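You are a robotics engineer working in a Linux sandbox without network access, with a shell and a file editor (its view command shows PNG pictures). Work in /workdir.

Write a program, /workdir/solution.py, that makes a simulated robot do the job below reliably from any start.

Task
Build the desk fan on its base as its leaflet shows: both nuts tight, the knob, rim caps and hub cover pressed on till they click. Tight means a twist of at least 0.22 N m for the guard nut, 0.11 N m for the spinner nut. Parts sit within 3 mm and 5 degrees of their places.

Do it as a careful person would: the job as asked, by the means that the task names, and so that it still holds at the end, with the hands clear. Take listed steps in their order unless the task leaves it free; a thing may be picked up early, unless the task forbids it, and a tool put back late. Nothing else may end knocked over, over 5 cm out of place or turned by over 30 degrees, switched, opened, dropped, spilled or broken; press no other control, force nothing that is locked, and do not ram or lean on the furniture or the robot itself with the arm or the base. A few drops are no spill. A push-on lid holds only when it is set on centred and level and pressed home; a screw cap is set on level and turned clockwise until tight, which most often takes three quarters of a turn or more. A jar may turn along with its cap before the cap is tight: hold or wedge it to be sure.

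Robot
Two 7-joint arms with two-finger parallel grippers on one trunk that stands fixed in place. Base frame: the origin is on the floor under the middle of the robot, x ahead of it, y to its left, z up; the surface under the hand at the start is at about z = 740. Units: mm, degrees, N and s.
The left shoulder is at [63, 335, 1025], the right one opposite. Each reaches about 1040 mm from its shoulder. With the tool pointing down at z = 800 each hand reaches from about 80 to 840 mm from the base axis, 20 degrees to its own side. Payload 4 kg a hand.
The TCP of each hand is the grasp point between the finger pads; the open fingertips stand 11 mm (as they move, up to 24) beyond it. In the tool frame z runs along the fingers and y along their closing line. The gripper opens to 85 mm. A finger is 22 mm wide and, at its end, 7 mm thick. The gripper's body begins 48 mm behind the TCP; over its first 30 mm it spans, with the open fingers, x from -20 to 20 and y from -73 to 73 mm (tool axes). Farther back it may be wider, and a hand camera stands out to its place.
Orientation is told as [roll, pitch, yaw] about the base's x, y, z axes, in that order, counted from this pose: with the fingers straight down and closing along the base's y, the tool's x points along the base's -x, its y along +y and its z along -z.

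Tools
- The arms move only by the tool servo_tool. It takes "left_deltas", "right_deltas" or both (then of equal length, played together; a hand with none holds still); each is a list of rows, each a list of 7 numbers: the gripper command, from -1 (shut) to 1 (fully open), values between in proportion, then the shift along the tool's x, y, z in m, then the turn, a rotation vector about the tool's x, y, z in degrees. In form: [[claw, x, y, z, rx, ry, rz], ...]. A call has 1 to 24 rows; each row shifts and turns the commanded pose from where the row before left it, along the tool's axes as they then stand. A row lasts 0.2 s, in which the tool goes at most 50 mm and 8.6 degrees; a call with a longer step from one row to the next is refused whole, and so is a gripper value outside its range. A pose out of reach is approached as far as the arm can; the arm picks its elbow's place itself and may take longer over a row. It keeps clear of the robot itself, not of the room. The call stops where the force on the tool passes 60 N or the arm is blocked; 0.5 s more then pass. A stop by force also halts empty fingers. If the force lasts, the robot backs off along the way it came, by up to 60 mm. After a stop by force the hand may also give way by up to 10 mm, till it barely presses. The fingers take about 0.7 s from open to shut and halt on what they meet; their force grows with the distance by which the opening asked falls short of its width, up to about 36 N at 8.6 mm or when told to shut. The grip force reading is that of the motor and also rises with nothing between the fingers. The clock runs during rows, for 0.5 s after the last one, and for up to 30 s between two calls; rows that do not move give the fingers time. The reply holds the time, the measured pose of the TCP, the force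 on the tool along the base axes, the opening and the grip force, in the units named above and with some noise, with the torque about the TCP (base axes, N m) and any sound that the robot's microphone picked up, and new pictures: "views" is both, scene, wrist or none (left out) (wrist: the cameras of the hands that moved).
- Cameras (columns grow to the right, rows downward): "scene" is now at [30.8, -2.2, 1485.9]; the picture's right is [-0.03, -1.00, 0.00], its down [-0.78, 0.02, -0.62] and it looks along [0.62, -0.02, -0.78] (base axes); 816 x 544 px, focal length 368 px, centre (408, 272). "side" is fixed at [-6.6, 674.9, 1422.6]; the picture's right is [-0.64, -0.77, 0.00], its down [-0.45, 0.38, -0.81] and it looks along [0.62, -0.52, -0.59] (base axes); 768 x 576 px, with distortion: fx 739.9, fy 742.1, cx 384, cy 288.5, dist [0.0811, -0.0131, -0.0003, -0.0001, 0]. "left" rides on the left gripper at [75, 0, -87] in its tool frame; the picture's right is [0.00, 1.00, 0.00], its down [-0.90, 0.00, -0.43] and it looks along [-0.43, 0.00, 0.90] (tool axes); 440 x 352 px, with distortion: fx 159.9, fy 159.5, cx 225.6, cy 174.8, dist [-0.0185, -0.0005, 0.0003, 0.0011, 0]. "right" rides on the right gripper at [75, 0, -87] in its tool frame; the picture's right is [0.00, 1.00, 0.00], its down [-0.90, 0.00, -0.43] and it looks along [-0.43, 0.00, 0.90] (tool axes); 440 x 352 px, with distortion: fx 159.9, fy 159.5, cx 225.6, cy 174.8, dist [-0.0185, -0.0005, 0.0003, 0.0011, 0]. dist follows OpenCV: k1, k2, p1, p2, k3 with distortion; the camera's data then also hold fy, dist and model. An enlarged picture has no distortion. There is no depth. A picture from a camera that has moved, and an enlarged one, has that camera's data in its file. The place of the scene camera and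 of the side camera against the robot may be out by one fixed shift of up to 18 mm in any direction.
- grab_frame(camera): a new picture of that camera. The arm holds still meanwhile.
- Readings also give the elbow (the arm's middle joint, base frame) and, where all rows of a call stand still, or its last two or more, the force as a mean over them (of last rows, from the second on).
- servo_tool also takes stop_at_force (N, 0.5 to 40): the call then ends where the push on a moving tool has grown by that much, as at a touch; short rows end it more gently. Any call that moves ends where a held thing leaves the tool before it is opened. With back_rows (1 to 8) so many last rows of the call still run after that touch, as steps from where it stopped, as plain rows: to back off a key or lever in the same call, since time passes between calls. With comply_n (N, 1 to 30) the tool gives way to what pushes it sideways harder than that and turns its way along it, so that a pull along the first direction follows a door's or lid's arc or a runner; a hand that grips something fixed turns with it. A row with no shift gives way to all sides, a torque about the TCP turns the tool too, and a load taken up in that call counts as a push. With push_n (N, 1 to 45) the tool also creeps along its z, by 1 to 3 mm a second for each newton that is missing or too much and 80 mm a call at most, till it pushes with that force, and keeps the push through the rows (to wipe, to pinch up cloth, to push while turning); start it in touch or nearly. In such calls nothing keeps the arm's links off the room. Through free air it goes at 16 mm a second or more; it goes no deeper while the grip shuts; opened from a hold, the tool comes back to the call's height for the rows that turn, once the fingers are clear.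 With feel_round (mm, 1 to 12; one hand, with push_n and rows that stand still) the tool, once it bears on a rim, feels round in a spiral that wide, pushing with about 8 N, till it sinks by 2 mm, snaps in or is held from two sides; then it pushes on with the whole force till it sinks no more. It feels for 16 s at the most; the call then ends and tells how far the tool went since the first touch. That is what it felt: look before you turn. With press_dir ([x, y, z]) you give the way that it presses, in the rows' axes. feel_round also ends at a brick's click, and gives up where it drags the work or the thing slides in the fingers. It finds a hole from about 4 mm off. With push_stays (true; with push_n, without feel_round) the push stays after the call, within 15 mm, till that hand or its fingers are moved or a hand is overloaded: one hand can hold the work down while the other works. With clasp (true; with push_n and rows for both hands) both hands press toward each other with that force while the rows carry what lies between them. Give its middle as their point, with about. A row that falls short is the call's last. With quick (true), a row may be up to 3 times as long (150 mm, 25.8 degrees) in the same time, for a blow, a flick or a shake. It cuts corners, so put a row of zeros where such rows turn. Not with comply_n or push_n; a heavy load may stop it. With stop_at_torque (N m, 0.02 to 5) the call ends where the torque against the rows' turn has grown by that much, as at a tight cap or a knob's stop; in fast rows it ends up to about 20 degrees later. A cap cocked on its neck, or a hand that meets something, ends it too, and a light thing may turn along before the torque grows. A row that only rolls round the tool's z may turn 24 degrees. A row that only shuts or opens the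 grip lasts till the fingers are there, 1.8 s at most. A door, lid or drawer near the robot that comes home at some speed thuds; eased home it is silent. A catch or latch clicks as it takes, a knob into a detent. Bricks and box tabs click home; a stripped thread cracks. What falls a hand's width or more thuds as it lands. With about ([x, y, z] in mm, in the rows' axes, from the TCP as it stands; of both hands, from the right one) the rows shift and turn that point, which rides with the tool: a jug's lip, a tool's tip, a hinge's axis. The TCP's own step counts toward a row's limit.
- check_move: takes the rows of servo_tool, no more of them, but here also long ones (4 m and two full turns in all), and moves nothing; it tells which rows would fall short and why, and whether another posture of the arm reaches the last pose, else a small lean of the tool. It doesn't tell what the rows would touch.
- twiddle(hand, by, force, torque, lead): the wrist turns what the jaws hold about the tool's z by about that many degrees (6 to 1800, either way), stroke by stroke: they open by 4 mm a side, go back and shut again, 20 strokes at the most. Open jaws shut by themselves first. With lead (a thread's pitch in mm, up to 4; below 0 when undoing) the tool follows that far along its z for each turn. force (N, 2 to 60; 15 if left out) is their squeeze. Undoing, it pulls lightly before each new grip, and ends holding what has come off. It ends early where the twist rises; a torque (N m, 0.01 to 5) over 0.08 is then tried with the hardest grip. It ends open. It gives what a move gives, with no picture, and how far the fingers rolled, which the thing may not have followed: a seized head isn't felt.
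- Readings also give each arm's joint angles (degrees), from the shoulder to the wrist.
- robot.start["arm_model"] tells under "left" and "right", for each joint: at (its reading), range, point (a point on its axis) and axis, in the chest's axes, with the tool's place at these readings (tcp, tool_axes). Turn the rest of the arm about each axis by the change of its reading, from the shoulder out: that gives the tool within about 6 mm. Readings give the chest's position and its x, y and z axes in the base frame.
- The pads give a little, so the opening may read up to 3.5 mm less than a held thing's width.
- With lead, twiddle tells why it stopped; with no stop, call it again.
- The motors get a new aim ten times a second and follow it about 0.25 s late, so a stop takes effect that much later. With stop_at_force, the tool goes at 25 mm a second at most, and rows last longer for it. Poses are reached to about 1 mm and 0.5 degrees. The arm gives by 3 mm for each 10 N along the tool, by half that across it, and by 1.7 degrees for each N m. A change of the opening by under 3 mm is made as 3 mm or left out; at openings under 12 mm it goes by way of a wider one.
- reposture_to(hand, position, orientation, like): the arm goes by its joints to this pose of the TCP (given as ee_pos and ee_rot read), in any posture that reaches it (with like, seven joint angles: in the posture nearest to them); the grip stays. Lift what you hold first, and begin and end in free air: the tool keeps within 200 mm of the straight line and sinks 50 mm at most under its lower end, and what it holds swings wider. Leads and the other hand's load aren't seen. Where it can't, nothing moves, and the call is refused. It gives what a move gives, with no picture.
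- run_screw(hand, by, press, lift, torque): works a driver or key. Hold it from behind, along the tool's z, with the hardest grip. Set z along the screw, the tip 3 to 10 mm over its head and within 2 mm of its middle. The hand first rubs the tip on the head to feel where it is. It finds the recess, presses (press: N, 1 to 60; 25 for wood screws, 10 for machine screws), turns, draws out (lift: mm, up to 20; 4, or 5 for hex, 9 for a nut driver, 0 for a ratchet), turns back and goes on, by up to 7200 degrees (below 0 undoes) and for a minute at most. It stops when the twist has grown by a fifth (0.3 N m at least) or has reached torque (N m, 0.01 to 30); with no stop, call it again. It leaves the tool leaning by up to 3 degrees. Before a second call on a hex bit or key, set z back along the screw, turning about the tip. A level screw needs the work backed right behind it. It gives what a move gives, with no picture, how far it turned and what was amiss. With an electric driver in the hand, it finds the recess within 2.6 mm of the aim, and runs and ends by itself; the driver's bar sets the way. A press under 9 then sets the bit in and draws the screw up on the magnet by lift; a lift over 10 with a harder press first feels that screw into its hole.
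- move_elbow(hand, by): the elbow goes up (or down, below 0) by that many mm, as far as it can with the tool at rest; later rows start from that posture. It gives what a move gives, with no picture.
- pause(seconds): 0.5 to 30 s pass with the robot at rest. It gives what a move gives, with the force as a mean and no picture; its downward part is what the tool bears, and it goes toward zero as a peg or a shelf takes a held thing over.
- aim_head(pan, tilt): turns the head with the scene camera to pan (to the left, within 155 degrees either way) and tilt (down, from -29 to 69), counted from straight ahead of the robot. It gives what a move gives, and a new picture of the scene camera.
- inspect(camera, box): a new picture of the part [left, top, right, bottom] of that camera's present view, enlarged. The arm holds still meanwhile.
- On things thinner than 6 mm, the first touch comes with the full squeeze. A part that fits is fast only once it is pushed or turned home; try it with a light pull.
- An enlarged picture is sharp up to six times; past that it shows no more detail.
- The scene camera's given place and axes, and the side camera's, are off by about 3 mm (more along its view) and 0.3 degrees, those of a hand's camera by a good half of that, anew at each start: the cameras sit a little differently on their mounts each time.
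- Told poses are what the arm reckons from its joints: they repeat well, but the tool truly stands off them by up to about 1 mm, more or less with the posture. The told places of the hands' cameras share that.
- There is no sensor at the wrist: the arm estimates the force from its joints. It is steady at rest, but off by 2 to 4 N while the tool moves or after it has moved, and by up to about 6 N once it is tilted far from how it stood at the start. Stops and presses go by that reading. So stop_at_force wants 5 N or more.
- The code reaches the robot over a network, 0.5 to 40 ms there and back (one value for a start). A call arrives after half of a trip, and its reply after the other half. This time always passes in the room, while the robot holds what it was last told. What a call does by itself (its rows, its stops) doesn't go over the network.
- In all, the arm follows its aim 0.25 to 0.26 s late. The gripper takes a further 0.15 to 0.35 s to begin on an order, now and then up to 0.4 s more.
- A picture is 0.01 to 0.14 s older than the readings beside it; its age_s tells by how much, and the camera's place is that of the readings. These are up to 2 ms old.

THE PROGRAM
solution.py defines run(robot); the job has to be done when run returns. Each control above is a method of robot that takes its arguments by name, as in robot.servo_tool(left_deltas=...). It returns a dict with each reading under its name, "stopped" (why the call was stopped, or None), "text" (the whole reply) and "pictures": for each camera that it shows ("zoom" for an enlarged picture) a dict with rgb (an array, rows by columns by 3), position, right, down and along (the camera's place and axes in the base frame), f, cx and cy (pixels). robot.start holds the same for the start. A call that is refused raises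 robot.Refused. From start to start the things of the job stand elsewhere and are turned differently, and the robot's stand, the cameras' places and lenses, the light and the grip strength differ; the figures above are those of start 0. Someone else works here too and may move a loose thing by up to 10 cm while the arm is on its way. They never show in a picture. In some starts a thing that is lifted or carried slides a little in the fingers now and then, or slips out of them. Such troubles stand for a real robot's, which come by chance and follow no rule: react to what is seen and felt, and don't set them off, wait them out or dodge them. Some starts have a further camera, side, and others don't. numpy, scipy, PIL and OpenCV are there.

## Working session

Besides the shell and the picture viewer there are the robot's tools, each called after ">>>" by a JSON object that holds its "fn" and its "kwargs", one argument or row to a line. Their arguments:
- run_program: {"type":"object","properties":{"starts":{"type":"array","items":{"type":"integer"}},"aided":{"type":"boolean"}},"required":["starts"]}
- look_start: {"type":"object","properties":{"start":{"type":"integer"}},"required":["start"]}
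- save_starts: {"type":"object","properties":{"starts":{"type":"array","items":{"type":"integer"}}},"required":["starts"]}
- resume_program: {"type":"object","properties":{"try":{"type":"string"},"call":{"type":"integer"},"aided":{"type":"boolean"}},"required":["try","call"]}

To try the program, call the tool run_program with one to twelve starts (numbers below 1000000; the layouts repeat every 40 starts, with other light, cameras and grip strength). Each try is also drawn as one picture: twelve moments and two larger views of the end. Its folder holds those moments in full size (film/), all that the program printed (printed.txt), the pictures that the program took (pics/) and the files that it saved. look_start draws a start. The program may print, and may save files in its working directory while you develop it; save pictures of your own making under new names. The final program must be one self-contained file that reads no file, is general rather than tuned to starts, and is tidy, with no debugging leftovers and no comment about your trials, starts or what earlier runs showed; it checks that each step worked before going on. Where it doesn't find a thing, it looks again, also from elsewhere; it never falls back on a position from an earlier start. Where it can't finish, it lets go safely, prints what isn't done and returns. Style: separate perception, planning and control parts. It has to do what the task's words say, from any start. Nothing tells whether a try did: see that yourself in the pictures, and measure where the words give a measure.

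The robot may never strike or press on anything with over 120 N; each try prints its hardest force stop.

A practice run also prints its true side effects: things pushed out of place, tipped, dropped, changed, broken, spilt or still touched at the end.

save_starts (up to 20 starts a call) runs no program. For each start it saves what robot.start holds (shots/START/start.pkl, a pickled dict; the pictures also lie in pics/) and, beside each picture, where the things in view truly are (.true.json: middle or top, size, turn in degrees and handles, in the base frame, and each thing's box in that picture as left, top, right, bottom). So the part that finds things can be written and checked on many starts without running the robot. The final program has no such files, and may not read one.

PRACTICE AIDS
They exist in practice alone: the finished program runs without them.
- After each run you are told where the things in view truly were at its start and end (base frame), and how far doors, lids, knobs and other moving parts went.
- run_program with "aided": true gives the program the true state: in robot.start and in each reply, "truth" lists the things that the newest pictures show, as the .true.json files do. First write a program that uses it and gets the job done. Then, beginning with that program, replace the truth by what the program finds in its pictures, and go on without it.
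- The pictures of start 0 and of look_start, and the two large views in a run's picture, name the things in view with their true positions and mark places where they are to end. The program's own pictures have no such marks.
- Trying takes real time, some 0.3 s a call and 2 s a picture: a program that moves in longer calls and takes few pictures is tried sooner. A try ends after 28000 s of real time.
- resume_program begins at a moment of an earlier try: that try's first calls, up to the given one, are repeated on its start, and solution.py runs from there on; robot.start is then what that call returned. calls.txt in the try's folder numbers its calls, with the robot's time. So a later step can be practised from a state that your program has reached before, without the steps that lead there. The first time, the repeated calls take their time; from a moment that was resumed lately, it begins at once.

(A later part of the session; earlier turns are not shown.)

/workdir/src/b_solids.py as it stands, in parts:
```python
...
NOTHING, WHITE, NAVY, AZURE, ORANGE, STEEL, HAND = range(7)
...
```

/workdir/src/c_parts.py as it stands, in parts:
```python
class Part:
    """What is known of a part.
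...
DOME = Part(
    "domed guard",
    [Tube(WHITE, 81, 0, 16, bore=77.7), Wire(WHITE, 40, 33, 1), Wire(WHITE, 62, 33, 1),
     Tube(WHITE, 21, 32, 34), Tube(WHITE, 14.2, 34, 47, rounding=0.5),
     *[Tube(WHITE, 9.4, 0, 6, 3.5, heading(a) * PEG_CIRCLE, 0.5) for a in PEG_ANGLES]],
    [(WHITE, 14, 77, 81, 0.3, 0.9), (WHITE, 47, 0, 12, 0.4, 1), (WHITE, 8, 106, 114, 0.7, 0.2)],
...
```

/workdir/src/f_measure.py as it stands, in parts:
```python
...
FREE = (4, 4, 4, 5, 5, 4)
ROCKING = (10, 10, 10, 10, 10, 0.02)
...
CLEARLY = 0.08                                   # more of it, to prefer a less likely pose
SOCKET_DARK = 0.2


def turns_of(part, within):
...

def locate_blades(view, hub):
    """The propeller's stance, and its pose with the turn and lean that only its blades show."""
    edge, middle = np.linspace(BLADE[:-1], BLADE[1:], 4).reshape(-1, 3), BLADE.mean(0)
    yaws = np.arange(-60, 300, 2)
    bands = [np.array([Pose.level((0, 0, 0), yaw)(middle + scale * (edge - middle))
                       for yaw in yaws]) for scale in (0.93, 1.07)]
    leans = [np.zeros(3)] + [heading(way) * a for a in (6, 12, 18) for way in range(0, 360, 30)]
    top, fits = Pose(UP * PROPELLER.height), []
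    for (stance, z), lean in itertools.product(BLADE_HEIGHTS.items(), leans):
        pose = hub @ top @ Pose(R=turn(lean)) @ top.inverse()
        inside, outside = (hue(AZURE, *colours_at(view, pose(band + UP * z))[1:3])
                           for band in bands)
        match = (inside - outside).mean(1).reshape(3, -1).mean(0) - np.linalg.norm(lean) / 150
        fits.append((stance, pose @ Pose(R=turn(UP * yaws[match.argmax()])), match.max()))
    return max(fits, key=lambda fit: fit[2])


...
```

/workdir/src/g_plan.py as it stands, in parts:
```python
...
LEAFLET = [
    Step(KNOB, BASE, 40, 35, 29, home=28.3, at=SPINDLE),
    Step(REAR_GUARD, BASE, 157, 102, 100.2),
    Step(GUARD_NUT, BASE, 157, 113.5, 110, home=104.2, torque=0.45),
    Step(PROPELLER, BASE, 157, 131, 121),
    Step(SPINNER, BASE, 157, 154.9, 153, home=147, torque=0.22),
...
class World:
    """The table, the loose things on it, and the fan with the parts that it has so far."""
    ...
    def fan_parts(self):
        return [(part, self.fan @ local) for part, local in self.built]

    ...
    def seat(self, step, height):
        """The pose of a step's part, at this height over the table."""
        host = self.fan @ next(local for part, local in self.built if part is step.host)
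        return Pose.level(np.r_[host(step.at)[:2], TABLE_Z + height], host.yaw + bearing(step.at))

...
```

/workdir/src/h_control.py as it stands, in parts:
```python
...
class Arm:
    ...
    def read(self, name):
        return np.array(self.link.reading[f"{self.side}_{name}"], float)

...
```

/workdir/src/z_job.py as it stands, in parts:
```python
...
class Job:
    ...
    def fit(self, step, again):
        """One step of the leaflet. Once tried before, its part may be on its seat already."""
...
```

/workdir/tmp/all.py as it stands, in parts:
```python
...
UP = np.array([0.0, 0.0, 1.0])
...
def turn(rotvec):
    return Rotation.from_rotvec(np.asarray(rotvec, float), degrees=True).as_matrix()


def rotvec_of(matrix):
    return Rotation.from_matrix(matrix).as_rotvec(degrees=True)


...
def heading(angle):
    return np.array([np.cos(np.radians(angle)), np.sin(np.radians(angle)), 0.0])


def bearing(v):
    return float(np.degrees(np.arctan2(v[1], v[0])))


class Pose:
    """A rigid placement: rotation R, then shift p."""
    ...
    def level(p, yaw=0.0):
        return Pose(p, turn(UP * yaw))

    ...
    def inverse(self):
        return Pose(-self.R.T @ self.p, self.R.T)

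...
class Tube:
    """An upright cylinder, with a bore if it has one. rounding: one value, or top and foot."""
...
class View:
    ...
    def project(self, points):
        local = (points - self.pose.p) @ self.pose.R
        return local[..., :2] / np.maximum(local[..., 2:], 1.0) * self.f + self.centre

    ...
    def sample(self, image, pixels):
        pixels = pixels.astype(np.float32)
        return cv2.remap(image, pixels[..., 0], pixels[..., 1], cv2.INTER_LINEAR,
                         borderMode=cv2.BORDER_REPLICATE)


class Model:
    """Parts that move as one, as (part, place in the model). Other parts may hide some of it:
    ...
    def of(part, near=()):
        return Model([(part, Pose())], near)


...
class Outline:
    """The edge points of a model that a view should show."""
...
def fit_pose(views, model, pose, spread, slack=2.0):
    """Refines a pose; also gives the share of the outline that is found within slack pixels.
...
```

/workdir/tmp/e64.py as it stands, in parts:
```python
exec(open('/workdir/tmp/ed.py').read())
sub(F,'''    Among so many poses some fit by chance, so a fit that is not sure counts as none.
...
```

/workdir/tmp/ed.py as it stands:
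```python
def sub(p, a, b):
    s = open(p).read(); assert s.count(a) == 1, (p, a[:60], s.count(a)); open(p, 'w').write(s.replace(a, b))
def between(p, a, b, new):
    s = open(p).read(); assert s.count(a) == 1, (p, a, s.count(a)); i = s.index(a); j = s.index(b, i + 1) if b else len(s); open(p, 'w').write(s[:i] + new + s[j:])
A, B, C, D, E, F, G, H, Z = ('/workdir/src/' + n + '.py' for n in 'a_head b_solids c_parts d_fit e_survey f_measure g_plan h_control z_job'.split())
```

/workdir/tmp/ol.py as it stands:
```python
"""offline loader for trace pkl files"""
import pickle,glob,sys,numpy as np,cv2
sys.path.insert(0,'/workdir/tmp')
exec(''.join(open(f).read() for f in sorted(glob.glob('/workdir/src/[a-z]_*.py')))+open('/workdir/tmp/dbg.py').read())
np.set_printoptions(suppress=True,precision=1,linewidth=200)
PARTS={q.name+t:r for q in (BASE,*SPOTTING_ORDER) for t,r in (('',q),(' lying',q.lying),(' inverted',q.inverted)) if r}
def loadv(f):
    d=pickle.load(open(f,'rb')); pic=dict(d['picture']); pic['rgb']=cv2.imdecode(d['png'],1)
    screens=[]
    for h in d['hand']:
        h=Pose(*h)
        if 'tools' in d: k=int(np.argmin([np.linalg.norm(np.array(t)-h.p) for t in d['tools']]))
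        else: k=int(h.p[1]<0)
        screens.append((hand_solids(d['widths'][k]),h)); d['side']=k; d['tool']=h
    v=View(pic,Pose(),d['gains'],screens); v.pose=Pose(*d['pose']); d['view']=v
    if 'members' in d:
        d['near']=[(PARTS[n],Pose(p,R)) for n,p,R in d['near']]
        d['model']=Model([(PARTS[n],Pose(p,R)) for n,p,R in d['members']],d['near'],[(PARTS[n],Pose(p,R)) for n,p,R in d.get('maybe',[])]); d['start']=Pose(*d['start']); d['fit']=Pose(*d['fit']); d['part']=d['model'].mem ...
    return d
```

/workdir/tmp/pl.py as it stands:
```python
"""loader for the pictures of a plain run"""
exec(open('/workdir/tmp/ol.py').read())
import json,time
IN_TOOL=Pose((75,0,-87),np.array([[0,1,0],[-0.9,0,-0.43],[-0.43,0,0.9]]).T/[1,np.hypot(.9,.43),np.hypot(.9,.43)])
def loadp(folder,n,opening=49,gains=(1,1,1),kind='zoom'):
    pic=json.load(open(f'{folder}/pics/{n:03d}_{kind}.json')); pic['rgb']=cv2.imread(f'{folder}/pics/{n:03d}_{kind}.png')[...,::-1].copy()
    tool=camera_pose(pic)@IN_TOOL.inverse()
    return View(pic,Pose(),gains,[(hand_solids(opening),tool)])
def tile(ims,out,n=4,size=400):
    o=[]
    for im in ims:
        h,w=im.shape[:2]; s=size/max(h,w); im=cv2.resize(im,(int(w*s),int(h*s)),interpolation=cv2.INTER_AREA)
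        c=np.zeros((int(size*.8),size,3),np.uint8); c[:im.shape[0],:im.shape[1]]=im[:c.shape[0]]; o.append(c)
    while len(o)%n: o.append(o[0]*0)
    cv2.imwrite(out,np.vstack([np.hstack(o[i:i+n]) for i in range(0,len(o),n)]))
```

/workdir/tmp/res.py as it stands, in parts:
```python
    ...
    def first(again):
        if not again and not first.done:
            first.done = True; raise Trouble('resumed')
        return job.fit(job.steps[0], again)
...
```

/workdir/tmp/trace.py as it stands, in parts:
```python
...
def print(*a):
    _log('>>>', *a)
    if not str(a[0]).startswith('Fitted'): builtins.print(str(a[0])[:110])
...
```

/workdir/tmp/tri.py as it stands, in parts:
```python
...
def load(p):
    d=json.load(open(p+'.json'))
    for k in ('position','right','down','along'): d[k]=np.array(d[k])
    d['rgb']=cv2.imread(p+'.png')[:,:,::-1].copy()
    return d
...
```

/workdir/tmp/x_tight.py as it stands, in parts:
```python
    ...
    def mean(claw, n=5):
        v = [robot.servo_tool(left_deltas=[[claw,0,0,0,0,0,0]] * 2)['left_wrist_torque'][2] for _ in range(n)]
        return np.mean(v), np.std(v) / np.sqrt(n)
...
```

View /workdir/tmp/o.png

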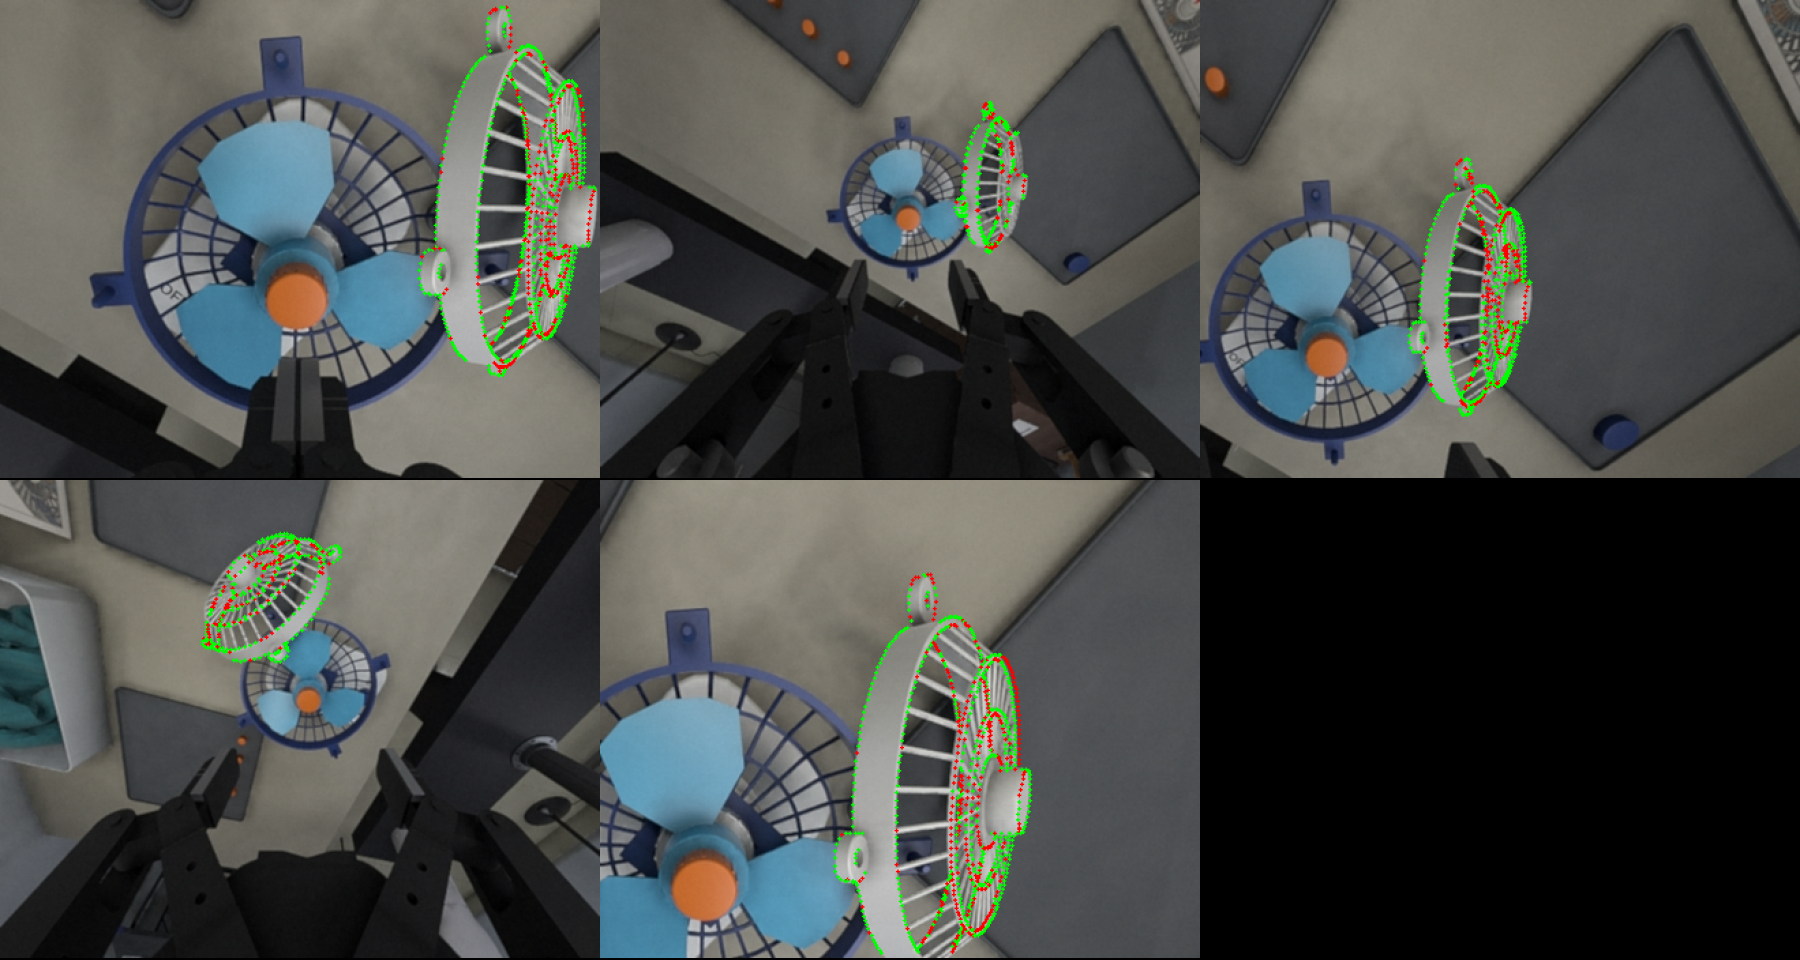

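```bash
cd /workdir; sed -n 1,139p src/b_solids.py | grep -n -A12 "^class Tube\|^class Turned"; cat > tmp/e65.py <<'E'
exec(open('/workdir/tmp/ed.py').read())
sub(F, '''SOCKET_DARK = 0.2
''', '''SOCKET_DARK = 0.2
STEEP = 33.0                                     # a guard that leans more is propped on its rim
''')
sub(F, '''def locate_blades(view, hub):''', '''def propped_rims(views, part, fan):
    """Where the middle of a guard's rim may be, if it leans against the fan; the likeliest first.

    The upper half of the rim shows as a band that is brighter, or bluer, than both its sides.
    """
    radius, cue = part.solids[0].radius, int(part.tone == NAVY)
    bands = np.array([heading(a) * radius + UP * z
                      for z in (-4, 4, -13, 13) for a in range(105, 256, 15)])
    offsets = np.array(list(itertools.product(range(40, 171, 5), range(-36, 37, 12), (6, 20))))
    rims = []
    for way, tilt in itertools.product(range(0, 360, 6), range(35, 81, 5)):
        middles = Pose.level(fan.p + UP * radius * np.sin(np.radians(tilt)), way)(offsets)
        attitude, scores = turn(UP * way) @ turn([0, tilt, 0]), 0.0
        for view in views:
            cues = view.sample(view.cues, view.project(middles[:, None] + bands @ attitude.T))
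            band, sides = np.split(cues[..., cue].reshape(len(middles), 4, -1), 2, axis=1)
            scores = scores + np.clip(band.min(1) - sides.mean(1), -10, 25).mean(1)
        rims.append((Pose(middles[scores.argmax()], attitude), scores.max()))
    return [rim for rim, _ in sorted(rims, key=lambda rim: -rim[1])]


def locate_propped(views, part, fan, near):
    """A guard that leans steeply against the fan: the stance that it has, its pose, its support."""
    middle, fits = (part.solids[0].z0 + part.solids[0].z1) / 2, []
    stances = [(part, middle)] + [(part.inverted, part.height - middle)] * bool(part.inverted)
    for rim, (stance, z) in itertools.product(propped_rims(views, part, fan)[:2], stances):
        for yaw in range(0, 90, 9):
            pose, model = rim @ Pose.level(-UP * z, yaw), Model.of(stance, near)
            pose, _ = fit_pose(views, model, pose, (10,) * 6, 3)
            fits.append((stance, *fit_pose(views, model, pose, FREE)))
    return max(fits, key=lambda fit: fit[2])


def locate_blades(view, hub):''')
E
cp -r src bak/src_pre65; python3 tmp/e65.py; cat > tmp/q5.py <<'E'
exec(open('/workdir/tmp/pl.py').read())
F='/workdir/runs/079_start386'
w=World(); w.fan=Pose.level((463.8,-22.7,740),176.3)
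for step in LEAFLET[:5]: w.built.append((step.part, w.fan.inverse() @ w.seat(step, step.home)))
for f in sorted(glob.glob(F+'/pics/3[0-9][0-9]_zoom.json'))[:75]:
    d=json.load(open(f))
    if d['f']<330: print(f[-13:],np.round(d['position']),round(d['f']),np.round(d['right'],2))
vs=[loadp(F,n,85) for n in (303,327)]
t=time.time(); r=propped_rims(vs,DOME,w.fan); print(time.time()-t)
for p in r[:5]: print(p.p,round(p.tilt),round(bearing(p.R[:,2])))
t=time.time(); st,p,s=locate_propped(vs,DOME,w.fan,w.fan_parts()); print(time.time()-t,st.fallen,p.p,p.tilt,s)
tp=Pose(*pickle.load(open('/workdir/tmp/true386.pkl','rb'))); print(tp(UP*8),rotvec_of(tp.R.T@p.R))
E
python3 tmp/q5.py
```

```text
42:class Tube:
43-    """An upright cylinder, with a bore if it has one. rounding: one value, or top and foot."""
44-
45-    def __init__(self, tone, radius, z0, z1, bore=0.0, at=(0, 0), rounding=0.0, sharp=True):
46-        self.tone, self.radius, self.z0, self.z1 = tone, radius, z0, z1
47-        self.bore, self.sharp = bore, sharp
48-        self.top, self.foot = np.broadcast_to(rounding, 2)
49-        self.at = np.array([at[0], at[1], 0.0])
50-
51-    def outline(self, eye, spacing):
52-        low, high = self.z0 + self.foot, self.z1 - self.top
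53-        for z, side, b in ((high, 1, self.top), (low, -1, self.foot)):
54-            out, along = _ring(self.radius, spacing)
--
116:class Turned:
117-    """A solid that is put into another attitude."""
118-
119-    def __init__(self, solid, pose):
120-        self.solid, self.pose, self.tone, self.sharp = solid, pose, solid.tone, solid.sharp
121-
122-    def outline(self, eye, spacing):
123-        for points, along, out, rounding in self.solid.outline(self.pose.inverse()(eye), spacing):
124-            yield self.pose(points), along @ self.pose.R.T, out @ self.pose.R.T, rounding
125-
126-    def hit(self, eye, rays):
127-        return self.solid.hit(self.pose.inverse()(eye), rays @ self.pose.R)
128-
301_zoom.json [ 525.   22. 1072.] 327 [ 0.6 -0.8 -0. ]
303_zoom.json [ 523.   23. 1101.] 146 [ 0.6 -0.8  0. ]
309_zoom.json [ 523.   23. 1101.] 220 [ 0.6 -0.8  0. ]
310_zoom.json [ 523.   23. 1101.] 245 [ 0.6 -0.8  0. ]
314_zoom.json [ 523.   23. 1101.] 250 [ 0.6 -0.8  0. ]
317_zoom.json [ 401.   18. 1101.] 146 [ 0.5  0.8 -0. ]
320_zoom.json [ 401.   18. 1102.] 255 [ 0.5  0.8 -0. ]
327_zoom.json [ 488.  -95. 1102.] 146 [-0.9 -0.3 -0. ]
332_zoom.json [ 488.  -95. 1102.] 260 [-0.9 -0.3 -0. ]
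334_zoom.json [ 488.  -95. 1102.] 237 [-0.9 -0.3 -0. ]
335_zoom.json [ 488.  -95. 1102.] 286 [-0.9 -0.3 -0. ]
337_zoom.json [ 488.  -95. 1102.] 306 [-0.9 -0.3 -0. ]
341_zoom.json [ 249.   -8. 1101.] 146 [0.1 1.  0. ]
356_zoom.json [ 521.   22. 1071.] 325 [ 0.6 -0.8  0. ]
358_zoom.json [ 524.   22. 1072.] 325 [ 0.6 -0.8  0. ]
360_zoom.json [ 523.   22. 1102.] 146 [ 0.6 -0.8  0. ]
364_zoom.json [ 523.   22. 1102.] 252 [ 0.6 -0.8  0. ]
365_zoom.json [ 523.   22. 1102.] 221 [ 0.6 -0.8  0. ]
367_zoom.json [ 523.   22. 1102.] 322 [ 0.6 -0.8  0. ]
369_zoom.json [ 523.   22. 1102.] 248 [ 0.6 -0.8  0. ]
371_zoom.json [ 400.   16. 1101.] 146 [0.5 0.8 0. ]
375_zoom.json [ 400.   16. 1101.] 255 [0.5 0.8 0. ]
382_zoom.json [ 486.  -94. 1102.] 146 [-0.9 -0.3 -0. ]
386_zoom.json [ 486.  -94. 1102.] 259 [-0.9 -0.3 -0. ]
388_zoom.json [ 486.  -94. 1102.] 236 [-0.9 -0.3 -0. ]
389_zoom.json [ 486.  -94. 1102.] 285 [-0.9 -0.3 -0. ]
390_zoom.json [ 486.  -94. 1102.] 301 [-0.9 -0.3 -0. ]
395_zoom.json [ 249.   -8. 1102.] 146 [ 0.1  1.  -0. ]
0.7996723651885986
[351.3   1.2 830.1] 60 168
[ 553.  -103.8  822. ] 50 -48
[555.2 -88.4 816.1] 60 -48
[562.  -48.6 825.8] 80 6
[358.6 -12.6 833.4] 65 168
5.656402111053467 False [544.8 -97.7 824.6] 53.09761341467201 0.7122861586314152
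[ 548.7 -102.3  828.3] [ 0.  -0.   0.2]
```

```bash
cd /workdir; cat > tmp/q6.py <<'E'
exec(open('/workdir/tmp/pl.py').read())
def world(p,yaw,n):
    w=World(); w.fan=Pose.level(p,yaw)
    for step in LEAFLET[:n]: w.built.append((step.part, w.fan.inverse() @ w.seat(step, step.home)))
    return w
_pr=propped_rims
def test(vs,w,part,ranks):
    global propped_rims
    r=_pr(vs,part,w.fan)
    for k in ranks:
        propped_rims=lambda *a:r[k:k+1]
        st,p,s=locate_propped(vs,part,w.fan,w.fan_parts()); print(k,r[k].p,round(r[k].tilt),round(bearing(r[k].R[:,2])),'->',st.fallen,p.p,round(p.tilt),round(s,2))
F='/workdir/runs/079_start386'
for ns in ((303,317,327),(360,371,382)):
    test([loadp(F,n,85) for n in ns],world((463.8,-22.7,740),176.3,5),DOME,range(8))
F='/workdir/runs/075_start380'
ns=[int(f[-13:-10]) for f in sorted(glob.glob(F+'/pics/[0-9][0-9][0-9]_zoom.json')) if (lambda d:d['f']<160 and abs(d['position'][2]-1101)<4)(json.load(open(f)))]
print(ns)
if len(ns)>2: test([loadp(F,n,85) for n in ns[:3]],world((435.3,-95,740),-4,3),DOME,range(4))
E
python3 tmp/q6.py
```

```text
0 [ 534.6 -103.8  819.4] 65 -36 -> False [529.1 -97.3 818.9] 64 0.54
1 [ 542.7 -109.7  826.4] 55 -36 -> False [ 537.5 -100.5  823.4] 56 0.6
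2 [ 556.7 -106.3  822. ] 50 -42 -> False [544.2 -98.2 825.9] 53 0.68
3 [549.3 -99.7 826.4] 55 -42 -> False [543.2 -97.6 825.6] 54 0.68
4 [531.4 -75.6 824.2] 75 -30 -> False [524.4 -75.7 817.7] 72 0.46
5 [562.  -48.6 825.8] 80 6 -> False [557.7 -55.  816.8] 80 0.46
6 [ 499.8 -127.7  822.1] 70 -90 -> False [ 503.  -122.4  814.7] 70 0.41
7 [348.8 -10.5 830.1] 60 168 -> False [345.6 -30.8 813.7] 60 0.25
0 [ 542.7 -109.7  826.4] 55 -36 -> False [ 537.2 -101.2  822.3] 56 0.62
1 [ 534.6 -103.8  819.4] 65 -36 -> False [529.6 -98.  818.4] 63 0.56
2 [549.3 -99.7 826.4] 55 -42 -> False [543.5 -97.6 825.7] 54 0.71
3 [ 556.7 -106.3  822. ] 50 -42 -> False [544.2 -97.9 825.9] 53 0.74
4 [531.4 -75.6 824.2] 75 -30 -> False [526.4 -73.1 822. ] 73 0.46
5 [ 499.8 -127.7  822.1] 70 -90 -> False [ 504.9 -122.1  813. ] 70 0.42
6 [545.5 -96.3 830.1] 60 -42 -> False [541.1 -95.3 823.9] 57 0.64
7 [463.8 -72.7 839.8] 80 -90 -> True [468.7 -33.3 838.8] 81 0.5
[240, 262, 280, 298, 318, 336, 354]
0 [305.3 -95.  822. ] 50 180 -> True [340.7 -97.9 795.8] 55 0.58
1 [305.3 -95.  812.4] 55 180 -> True [334.9 -96.3 787.5] 55 0.6
2 [356.7 -98.8 830.1] 60 -150 -> False [354.8 -91.9 829.5] 52 0.47
3 [ 325.3 -131.   830.1] 60 180 -> True [ 348.3 -114.8  806.1] 56 0.64
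```

```bash
cd /workdir; cat > tmp/q6.py <<'E'
exec(open('/workdir/tmp/pl.py').read())
def world(p,yaw,n):
    w=World(); w.fan=Pose.level(p,yaw)
    for step in LEAFLET[:n]: w.built.append((step.part, w.fan.inverse() @ w.seat(step, step.home)))
    return w
def test(vs,w,part,ranks):
    r=propped_rims(vs,part,w.fan); near=w.fan_parts()
    hoop=Part('',[Tube(part.tone,81,-8,8,bore=77.7)],part.marks,81,16,0)
    for k in ranks:
        p=r[k]; m=Model.of(hoop,near)
        for slack in (3,2,2): p,s=fit_pose(vs,m,p,ROCKING,slack)
        n=[len(Outline(v,m,p).points) for v in vs]
        fits=[]
        for st,z in ((part,8),(part.inverted,39)):
            for yaw in range(0,90,10):
                fits.append((st.fallen,*fit_pose(vs,Model.of(st,near),p@Pose.level(-UP*z,yaw),FREE)))
        b=max(fits,key=lambda f:f[2])
        print(k,r[k].p,round(r[k].tilt),round(bearing(r[k].R[:,2])),'->',p.p,round(p.tilt),round(s,2),n,'->',b[0],b[1].p,round(b[1].tilt),round(b[2],2),[round(max(f[2] for f in fits if f[0]==x),2) for x in (False,True)])
F='/workdir/runs/079_start386'
for ns in ((303,317,327),(360,371,382)):
    test([loadp(F,n,85) for n in ns],world((463.8,-22.7,740),176.3,5),DOME,range(8))
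F='/workdir/runs/075_start380'
for n in (240,262,280,298): print(np.round(json.load(open(f'{F}/pics/{n}_zoom.json'))['position']))
F='/workdir/runs/065_start353'
ns=[int(f[-13:-10]) for f in sorted(glob.glob(F+'/pics/[0-9][0-9][0-9]_zoom.json')) if (lambda d:d['f']<160 and abs(d['position'][2]-1101)<4)(json.load(open(f)))]
print(ns[:6])
test([loadp(F,n,85) for n in ns[:3]],world((484,-45,740),0,5),DOME,range(4))
E
python3 tmp/q6.py
```

```text
0 [ 534.6 -103.8  819.4] 65 -36 -> [536.2 -99.8 823.1] 64 0.59 [185, 80, 255] -> False [531.1 -94.7 819.1] 64 0.56 [0.56, 0.55]
1 [ 542.7 -109.7  826.4] 55 -36 -> [ 535.7 -108.1  828. ] 58 0.59 [211, 68, 242] -> False [ 530.7 -103.9  823.2] 59 0.54 [0.54, 0.53]
2 [ 556.7 -106.3  822. ] 50 -42 -> [ 553.3 -104.   834.2] 49 0.64 [230, 128, 225] -> False [548.7 -99.8 828.3] 49 0.55 [0.55, 0.54]
3 [549.3 -99.7 826.4] 55 -42 -> [548.4 -97.2 828.2] 57 0.62 [219, 78, 240] -> False [543.4 -94.3 823.9] 56 0.61 [0.61, 0.54]
4 [531.4 -75.6 824.2] 75 -30 -> [536.6 -75.1 825.7] 72 0.47 [144, 85, 229] -> True [506.6 -53.9 814.3] 73 0.43 [0.42, 0.43]
5 [562.  -48.6 825.8] 80 6 -> [565.5 -58.2 821.9] 81 0.45 [93, 78, 133] -> False [558.1 -59.4 817.7] 81 0.45 [0.45, 0.41]
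6 [ 499.8 -127.7  822.1] 70 -90 -> [ 509.9 -131.1  817.6] 69 0.39 [100, 91, 257] -> False [ 507.6 -124.3  815.2] 69 0.42 [0.42, 0.4]
7 [348.8 -10.5 830.1] 60 168 -> [362.6 -41.4 830.6] 72 0.26 [89, 196, 108] -> True [400.9 -46.1 820.8] 72 0.26 [0.23, 0.26]
0 [ 542.7 -109.7  826.4] 55 -36 -> [ 542.8 -103.5  826.1] 57 0.65 [216, 73, 241] -> False [538.8 -99.1 822.9] 56 0.61 [0.61, 0.58]
1 [ 534.6 -103.8  819.4] 65 -36 -> [ 535.6 -100.2  823.7] 64 0.59 [184, 79, 255] -> False [530.6 -95.4 818.9] 64 0.55 [0.55, 0.55]
2 [549.3 -99.7 826.4] 55 -42 -> [546.9 -99.4 827.7] 57 0.66 [221, 77, 241] -> False [542.1 -96.7 824.1] 55 0.65 [0.65, 0.58]
3 [ 556.7 -106.3  822. ] 50 -42 -> [ 553.  -104.3  834.9] 49 0.65 [231, 130, 223] -> False [ 548.2 -100.6  828.4] 49 0.57 [0.57, 0.54]
4 [531.4 -75.6 824.2] 75 -30 -> [535.8 -74.8 826.6] 72 0.45 [149, 80, 230] -> False [530.2 -71.3 822.7] 72 0.43 [0.43, 0.43]
5 [ 499.8 -127.7  822.1] 70 -90 -> [ 511.4 -130.5  817.6] 69 0.43 [94, 87, 255] -> False [ 508.1 -123.8  814.6] 68 0.41 [0.41, 0.41]
6 [545.5 -96.3 830.1] 60 -42 -> [542.9 -94.9 825. ] 62 0.65 [199, 85, 255] -> True [515.5 -73.8 806.3] 62 0.59 [0.57, 0.59]
7 [463.8 -72.7 839.8] 80 -90 -> [470.5 -70.6 845.2] 83 0.43 [103, 91, 118] -> True [471.9 -32.7 839.5] 82 0.49 [0.48, 0.49]
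[ 492.  -51. 1102.]
[ 491.  -50. 1102.]
[ 491.  -50. 1101.]
[ 491.  -51. 1102.]
[436, 438, 441, 444, 446, 448]
0 [365.9 -20.5 826.4] 55 174 -> [364.6   4.7 821.7] 54 0.32 [89, 224, 154] -> True [396.3   3.  798.8] 55 0.35 [0.25, 0.35]
1 [530.8  55.7 822.1] 70 84 -> [517.5  60.4 801.3] 74 0.28 [146, 73, 67] -> True [509.3  17.8 793.9] 76 0.34 [0.31, 0.34]
2 [379.  -69.  830.1] 60 180 -> [384.6 -64.  833.2] 63 0.34 [77, 252, 144] -> False [391.8 -64.3 829.4] 63 0.36 [0.36, 0.33]
3 [339.  -33.  822.1] 70 180 -> [338.9 -30.  818. ] 72 0.45 [137, 108, 162] -> True [376.3 -29.5 807. ] 72 0.44 [0.34, 0.44]
```

```bash
cd /workdir; cat > tmp/e65b.py <<'E'
exec(open('/workdir/tmp/ed.py').read())
between(F, 'def locate_propped(', 'def locate_blades(', '''def locate_propped(views, part, fan, near):
    """A guard that leans steeply against the fan: the stance that it has, its pose, its support."""
    def best_of(starts, count, slack):
        fits = [(stance, *fit_pose(views, Model.of(stance, near), pose, (10,) * 6, slack))
                for stance, pose, *_ in starts]
        return sorted(fits, key=lambda fit: -fit[2])[:count]

    middle = (part.solids[0].z0 + part.solids[0].z1) / 2
    stances = [(part, middle)] + [(part.inverted, part.height - middle)] * bool(part.inverted)
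    fits = [(stance, rim @ Pose.level(-UP * z, yaw)) for rim in propped_rims(views, part, fan)[:6]
            for stance, z in stances for yaw in range(0, 90, 10)]
    for count, slack in ((16, 3), (8, 2), (4, 3), (4, 2), (1, 2)):
        fits = best_of(fits, count, slack)
    return fits[0]


''')
E
python3 tmp/e65b.py; cat > tmp/q6.py <<'E'
exec(open('/workdir/tmp/pl.py').read())
def world(p,yaw,n):
    w=World(); w.fan=Pose.level(p,yaw)
    for step in LEAFLET[:n]: w.built.append((step.part, w.fan.inverse() @ w.seat(step, step.home)))
    return w
def test(vs,w,part):
    t=time.time(); st,p,s=locate_propped(vs,part,w.fan,w.fan_parts()); print(st.fallen,p.p,round(p.tilt,1),round(s,2),round(time.time()-t,1))
F='/workdir/runs/079_start386'
ns=[int(f[-13:-10]) for f in sorted(glob.glob(F+'/pics/[0-9][0-9][0-9]_zoom.json')) if (lambda d:d['f']<160 and abs(d['position'][2]-1101)<4)(json.load(open(f)))]
for k in range(0,16,4):
    test([loadp(F,n,85) for n in ns[k:k+3]],world((463.8,-22.7,740),176.3,5),DOME)
F='/workdir/runs/065_start353'
ns=[int(f[-13:-10]) for f in sorted(glob.glob(F+'/pics/[0-9][0-9][0-9]_zoom.json')) if (lambda d:d['f']<160 and abs(d['position'][2]-1101)<4)(json.load(open(f)))]
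test([loadp(F,n,85) for n in ns[:3]],world((484,-45,740),0,5),DOME)
E
python3 tmp/q6.py; cat tmp/trace.py | head -80
```

```text
False [543.1 -97.6 825.6] 54.1 0.68 12.1
False [543.8 -97.7 825.8] 53.6 0.74 12.3
False [543.4 -97.7 826.2] 53.9 0.69 12.4
False [543.7 -97.8 825.5] 53.8 0.7 12.8
True [377.9 -34.5 809.4] 72.8 0.41 12.8


# ---------------- development trace (never part of the final file)
import os, time, traceback, pickle
np.set_printoptions(suppress=True, precision=1, linewidth=200)
_T = dict(link=None, n=0)
import builtins
_F = open('trace.txt', 'w', buffering=1)
def _log(*a): builtins.print(f"[{_T['link'].reading['clock']:6.1f} #{_T.get('calls',0)}]", *a, file=_F)
def print(*a):
    _log('>>>', *a)
    if not str(a[0]).startswith('Fitted'): builtins.print(str(a[0])[:110])
def _nm(q): return q.name + ('' if not q.fallen else ' lying' if q is q.upright.lying else ' inverted')
_PARTS = {_nm(r): r for q in (BASE, *SPOTTING_ORDER) for r in (q, q.lying, q.inverted) if r}
def _truth(part, pose):
    tp = true_poses(_T['link'].reading.get('truth') or [], part)
    if not tp: return ''
    t = min(tp, key=lambda t: np.linalg.norm(t.p - pose.p))
    tilt = [u['tilt'] for u in _T['link'].reading['truth'] if u['name'] == TRUE_NAMES.get(part.name, part.name) and np.linalg.norm(np.array(u['centre'][:2]) - t.p[:2]) < 40]
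    return f"err {(pose.p - t.p)}" + (f" TRUETILT {tilt[0]}" if tilt and tilt[0] else '') + (f" yaw {wrap(pose.yaw - t.yaw, part.period):.1f}" if part.period else '')
_call = Link.call
def call(self, tool, **kw):
    _T['link'] = self; _T['calls'] = _T.get('calls', 0) + 1
    r = _call(self, tool, **kw)
    side = 'left' if 'left_deltas' in kw or kw.get('hand') == 'left' else 'right'
    if r.get('stopped') or r.get('heard') or tool == 'twiddle':
        _log('  ', tool, side, 'touch' if 'as much as was asked' in str(r.get('stopped')) else str(r.get('stopped'))[:90], r.get('heard') or '', '| p', np.array(r[side + '_ee_pos']), 'F', np.array(r[side + '_wrist_force']), 'w', r[side + '_gripper_width'], *([r.get('fingers rolled'), r.get('strokes')] if tool == 'twiddle' else []))
    return r
Link.call = call
def _wrap_fit(name):
    f = globals()[name]
    def g(view, what, *a, **k):
        depth = _T.get('depth', 0); _T['depth'] = depth + 1; t0 = time.process_time()
        res = f(view, what, *a, **k); pose, s = res[-2:]
        if name == 'locate_loose': what = res[0]
        _T['depth'] = depth
        if depth == 0:
            model = what if isinstance(what, Model) else Model.of(BASE) if name == 'locate_base' else Model.of(what, a[-1])
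            start = what if name == 'locate_base' else a[0]
            part = model.members[0][0]; _T['n'] += 1; tag = f"o{_T['n']:03d}_{name}_{_nm(part).replace(' ', '_')}"
            _log('  ', tag, show(pose), f"s {s:.2f} moved {pose.p - start.p}", _truth(part, pose), f"cpu {time.process_time() - t0:.1f}")
            overlay(view, model, pose, tag, 1.0)
            if name == 'locate_held':
                fp, fs = fit_pose([view], model, pose, FREE); _log('      free', fp.p - pose.p, f"tilt {fp.tilt:.1f} s {fs:.2f}")
            pickle.dump(dict(name=name, picture=view.picture, pose=(view.pose.p, view.pose.R), gains=view.rgb.sum((0, 1)) / view.picture['rgb'].sum((0, 1)), start=(start.p, start.R), fit=(pose.p, pose.R), support=s,
                members=[(_nm(q), l.p, l.R) for q, l in model.members], maybe=[(_nm(q), l.p, l.R) for q, l in model.maybe], near=[(_nm(q), l.p, l.R) for q, l in model.near], hand=[(h.p, h.R) for _, h in view.screens], truth=_T['link'].reading.get('truth'),
                widths=[_T['link'].reading[k + '_gripper_width'] for k in ('left', 'right')], tools=[_T['link'].reading[k + '_ee_pos'] for k in ('left', 'right')]) | dict(picture={k: v for k, v in view.picture.items() if k != 'rgb'}, png=cv2.imencode('.jpg', view.picture['rgb'], [cv2.IMWRITE_JPEG_QUALITY, 96])[1]), open(tag + '.pkl', 'wb'))
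        return res
    globals()[name] = g
for _n in ('locate', 'locate_loose', 'locate_base', 'locate_held', 'locate_seated', 'locate_turned'): _wrap_fit(_n)
def _wrap_method(cls, name, after=None):
    f = getattr(cls, name)
    def g(self, *a, **k):
        if _T['link'] and not after: _log(name, *[getattr(x, 'side', None) or getattr(getattr(x, 'part', None), 'name', '') for x in a])
        r = f(self, *a, **k)
        if after: after(self, r, *a, **k)
        return r
    setattr(cls, name, g)
for _n in ('find_base', 'draw_base_near', 'calibrate', 'take', 'bear_on', 'set_down', 'put_on', 'press', 'steady', 'screw', 'free_hands', 'survey'): _wrap_method(Job, _n)
_wrap_method(Job, 'calibrate', lambda s, r, arm: _log('   mount', arm.camera.mount.p, rotvec_of(arm.camera.mount.R).round(2).tolist(), show(s.world.fan), _truth(BASE, s.world.fan), 'gains', arm.camera.gains.round(2).tolist()))
_wrap_method(Job, 'find_base', lambda s, r: _log('   head mount', s.head.mount.p))
_wrap_method(Job, 'spot_loose', lambda s, r, v: _log('   loose', [(t.part.name, t.pose.p[:2].round().tolist()) for t in s.world.loose]))
_wrap_method(Job, 'take', lambda s, r, arm, th, *a: _log('   gripped', arm.pose.p, arm.read('ee_rot'), 'w', arm.opening, 'wrist', round(arm.wrist), 'grasp', arm.grasp.p))
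_wrap_method(Arm, 'lower', lambda s, r, t, *a, **k: _log('   lowered', s.side, 'touch', r, 'at', s.pose.p - t.p, 'F', s.read('wrist_force'), 'foot', (s.pose @ s.grasp).p - UP * TABLE_Z if s.held else ''))
_wrap_method(Arm, 'stroke', lambda s, r, *a: _log('   stroke', s.pose.p, 'wrist', round(s.wrist), 'F', s.read('wrist_force'), 'helperF', np.array(s.link.reading[('right' if s.side == 'left' else 'left') + '_wrist_force'])))
_play = Arm.play
def play(self, rows, **o):
    r = _play(self, rows, **o)
    if abs(self.push) > 12 and not r and not o.get('push_stays') and len(rows) > 2 and not getattr(self, 'held', None) is BASE: _log('   push', self.side, self.read('wrist_force'), 'p', self.pose.p)
    return r
Arm.play = play
_move = Arm.move
def move(self, target, *a):
    n = _T.get('calls', 0); rows = len(self.rows_to(target, *a)) + 1
    try: _move(self, target, *a)
    except Trouble:
        _log('   MOVE FAILED', self.side, target.p, self.pose.p - target.p, self.read('joint angles').round(), 'w', self.opening); raise
    if _T['calls'] - n > (rows + 23) // 24: _log('   (move repeated)', self.side, target.p, self.pose.p - target.p, self.read('joint angles').round())
Arm.move = move
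```

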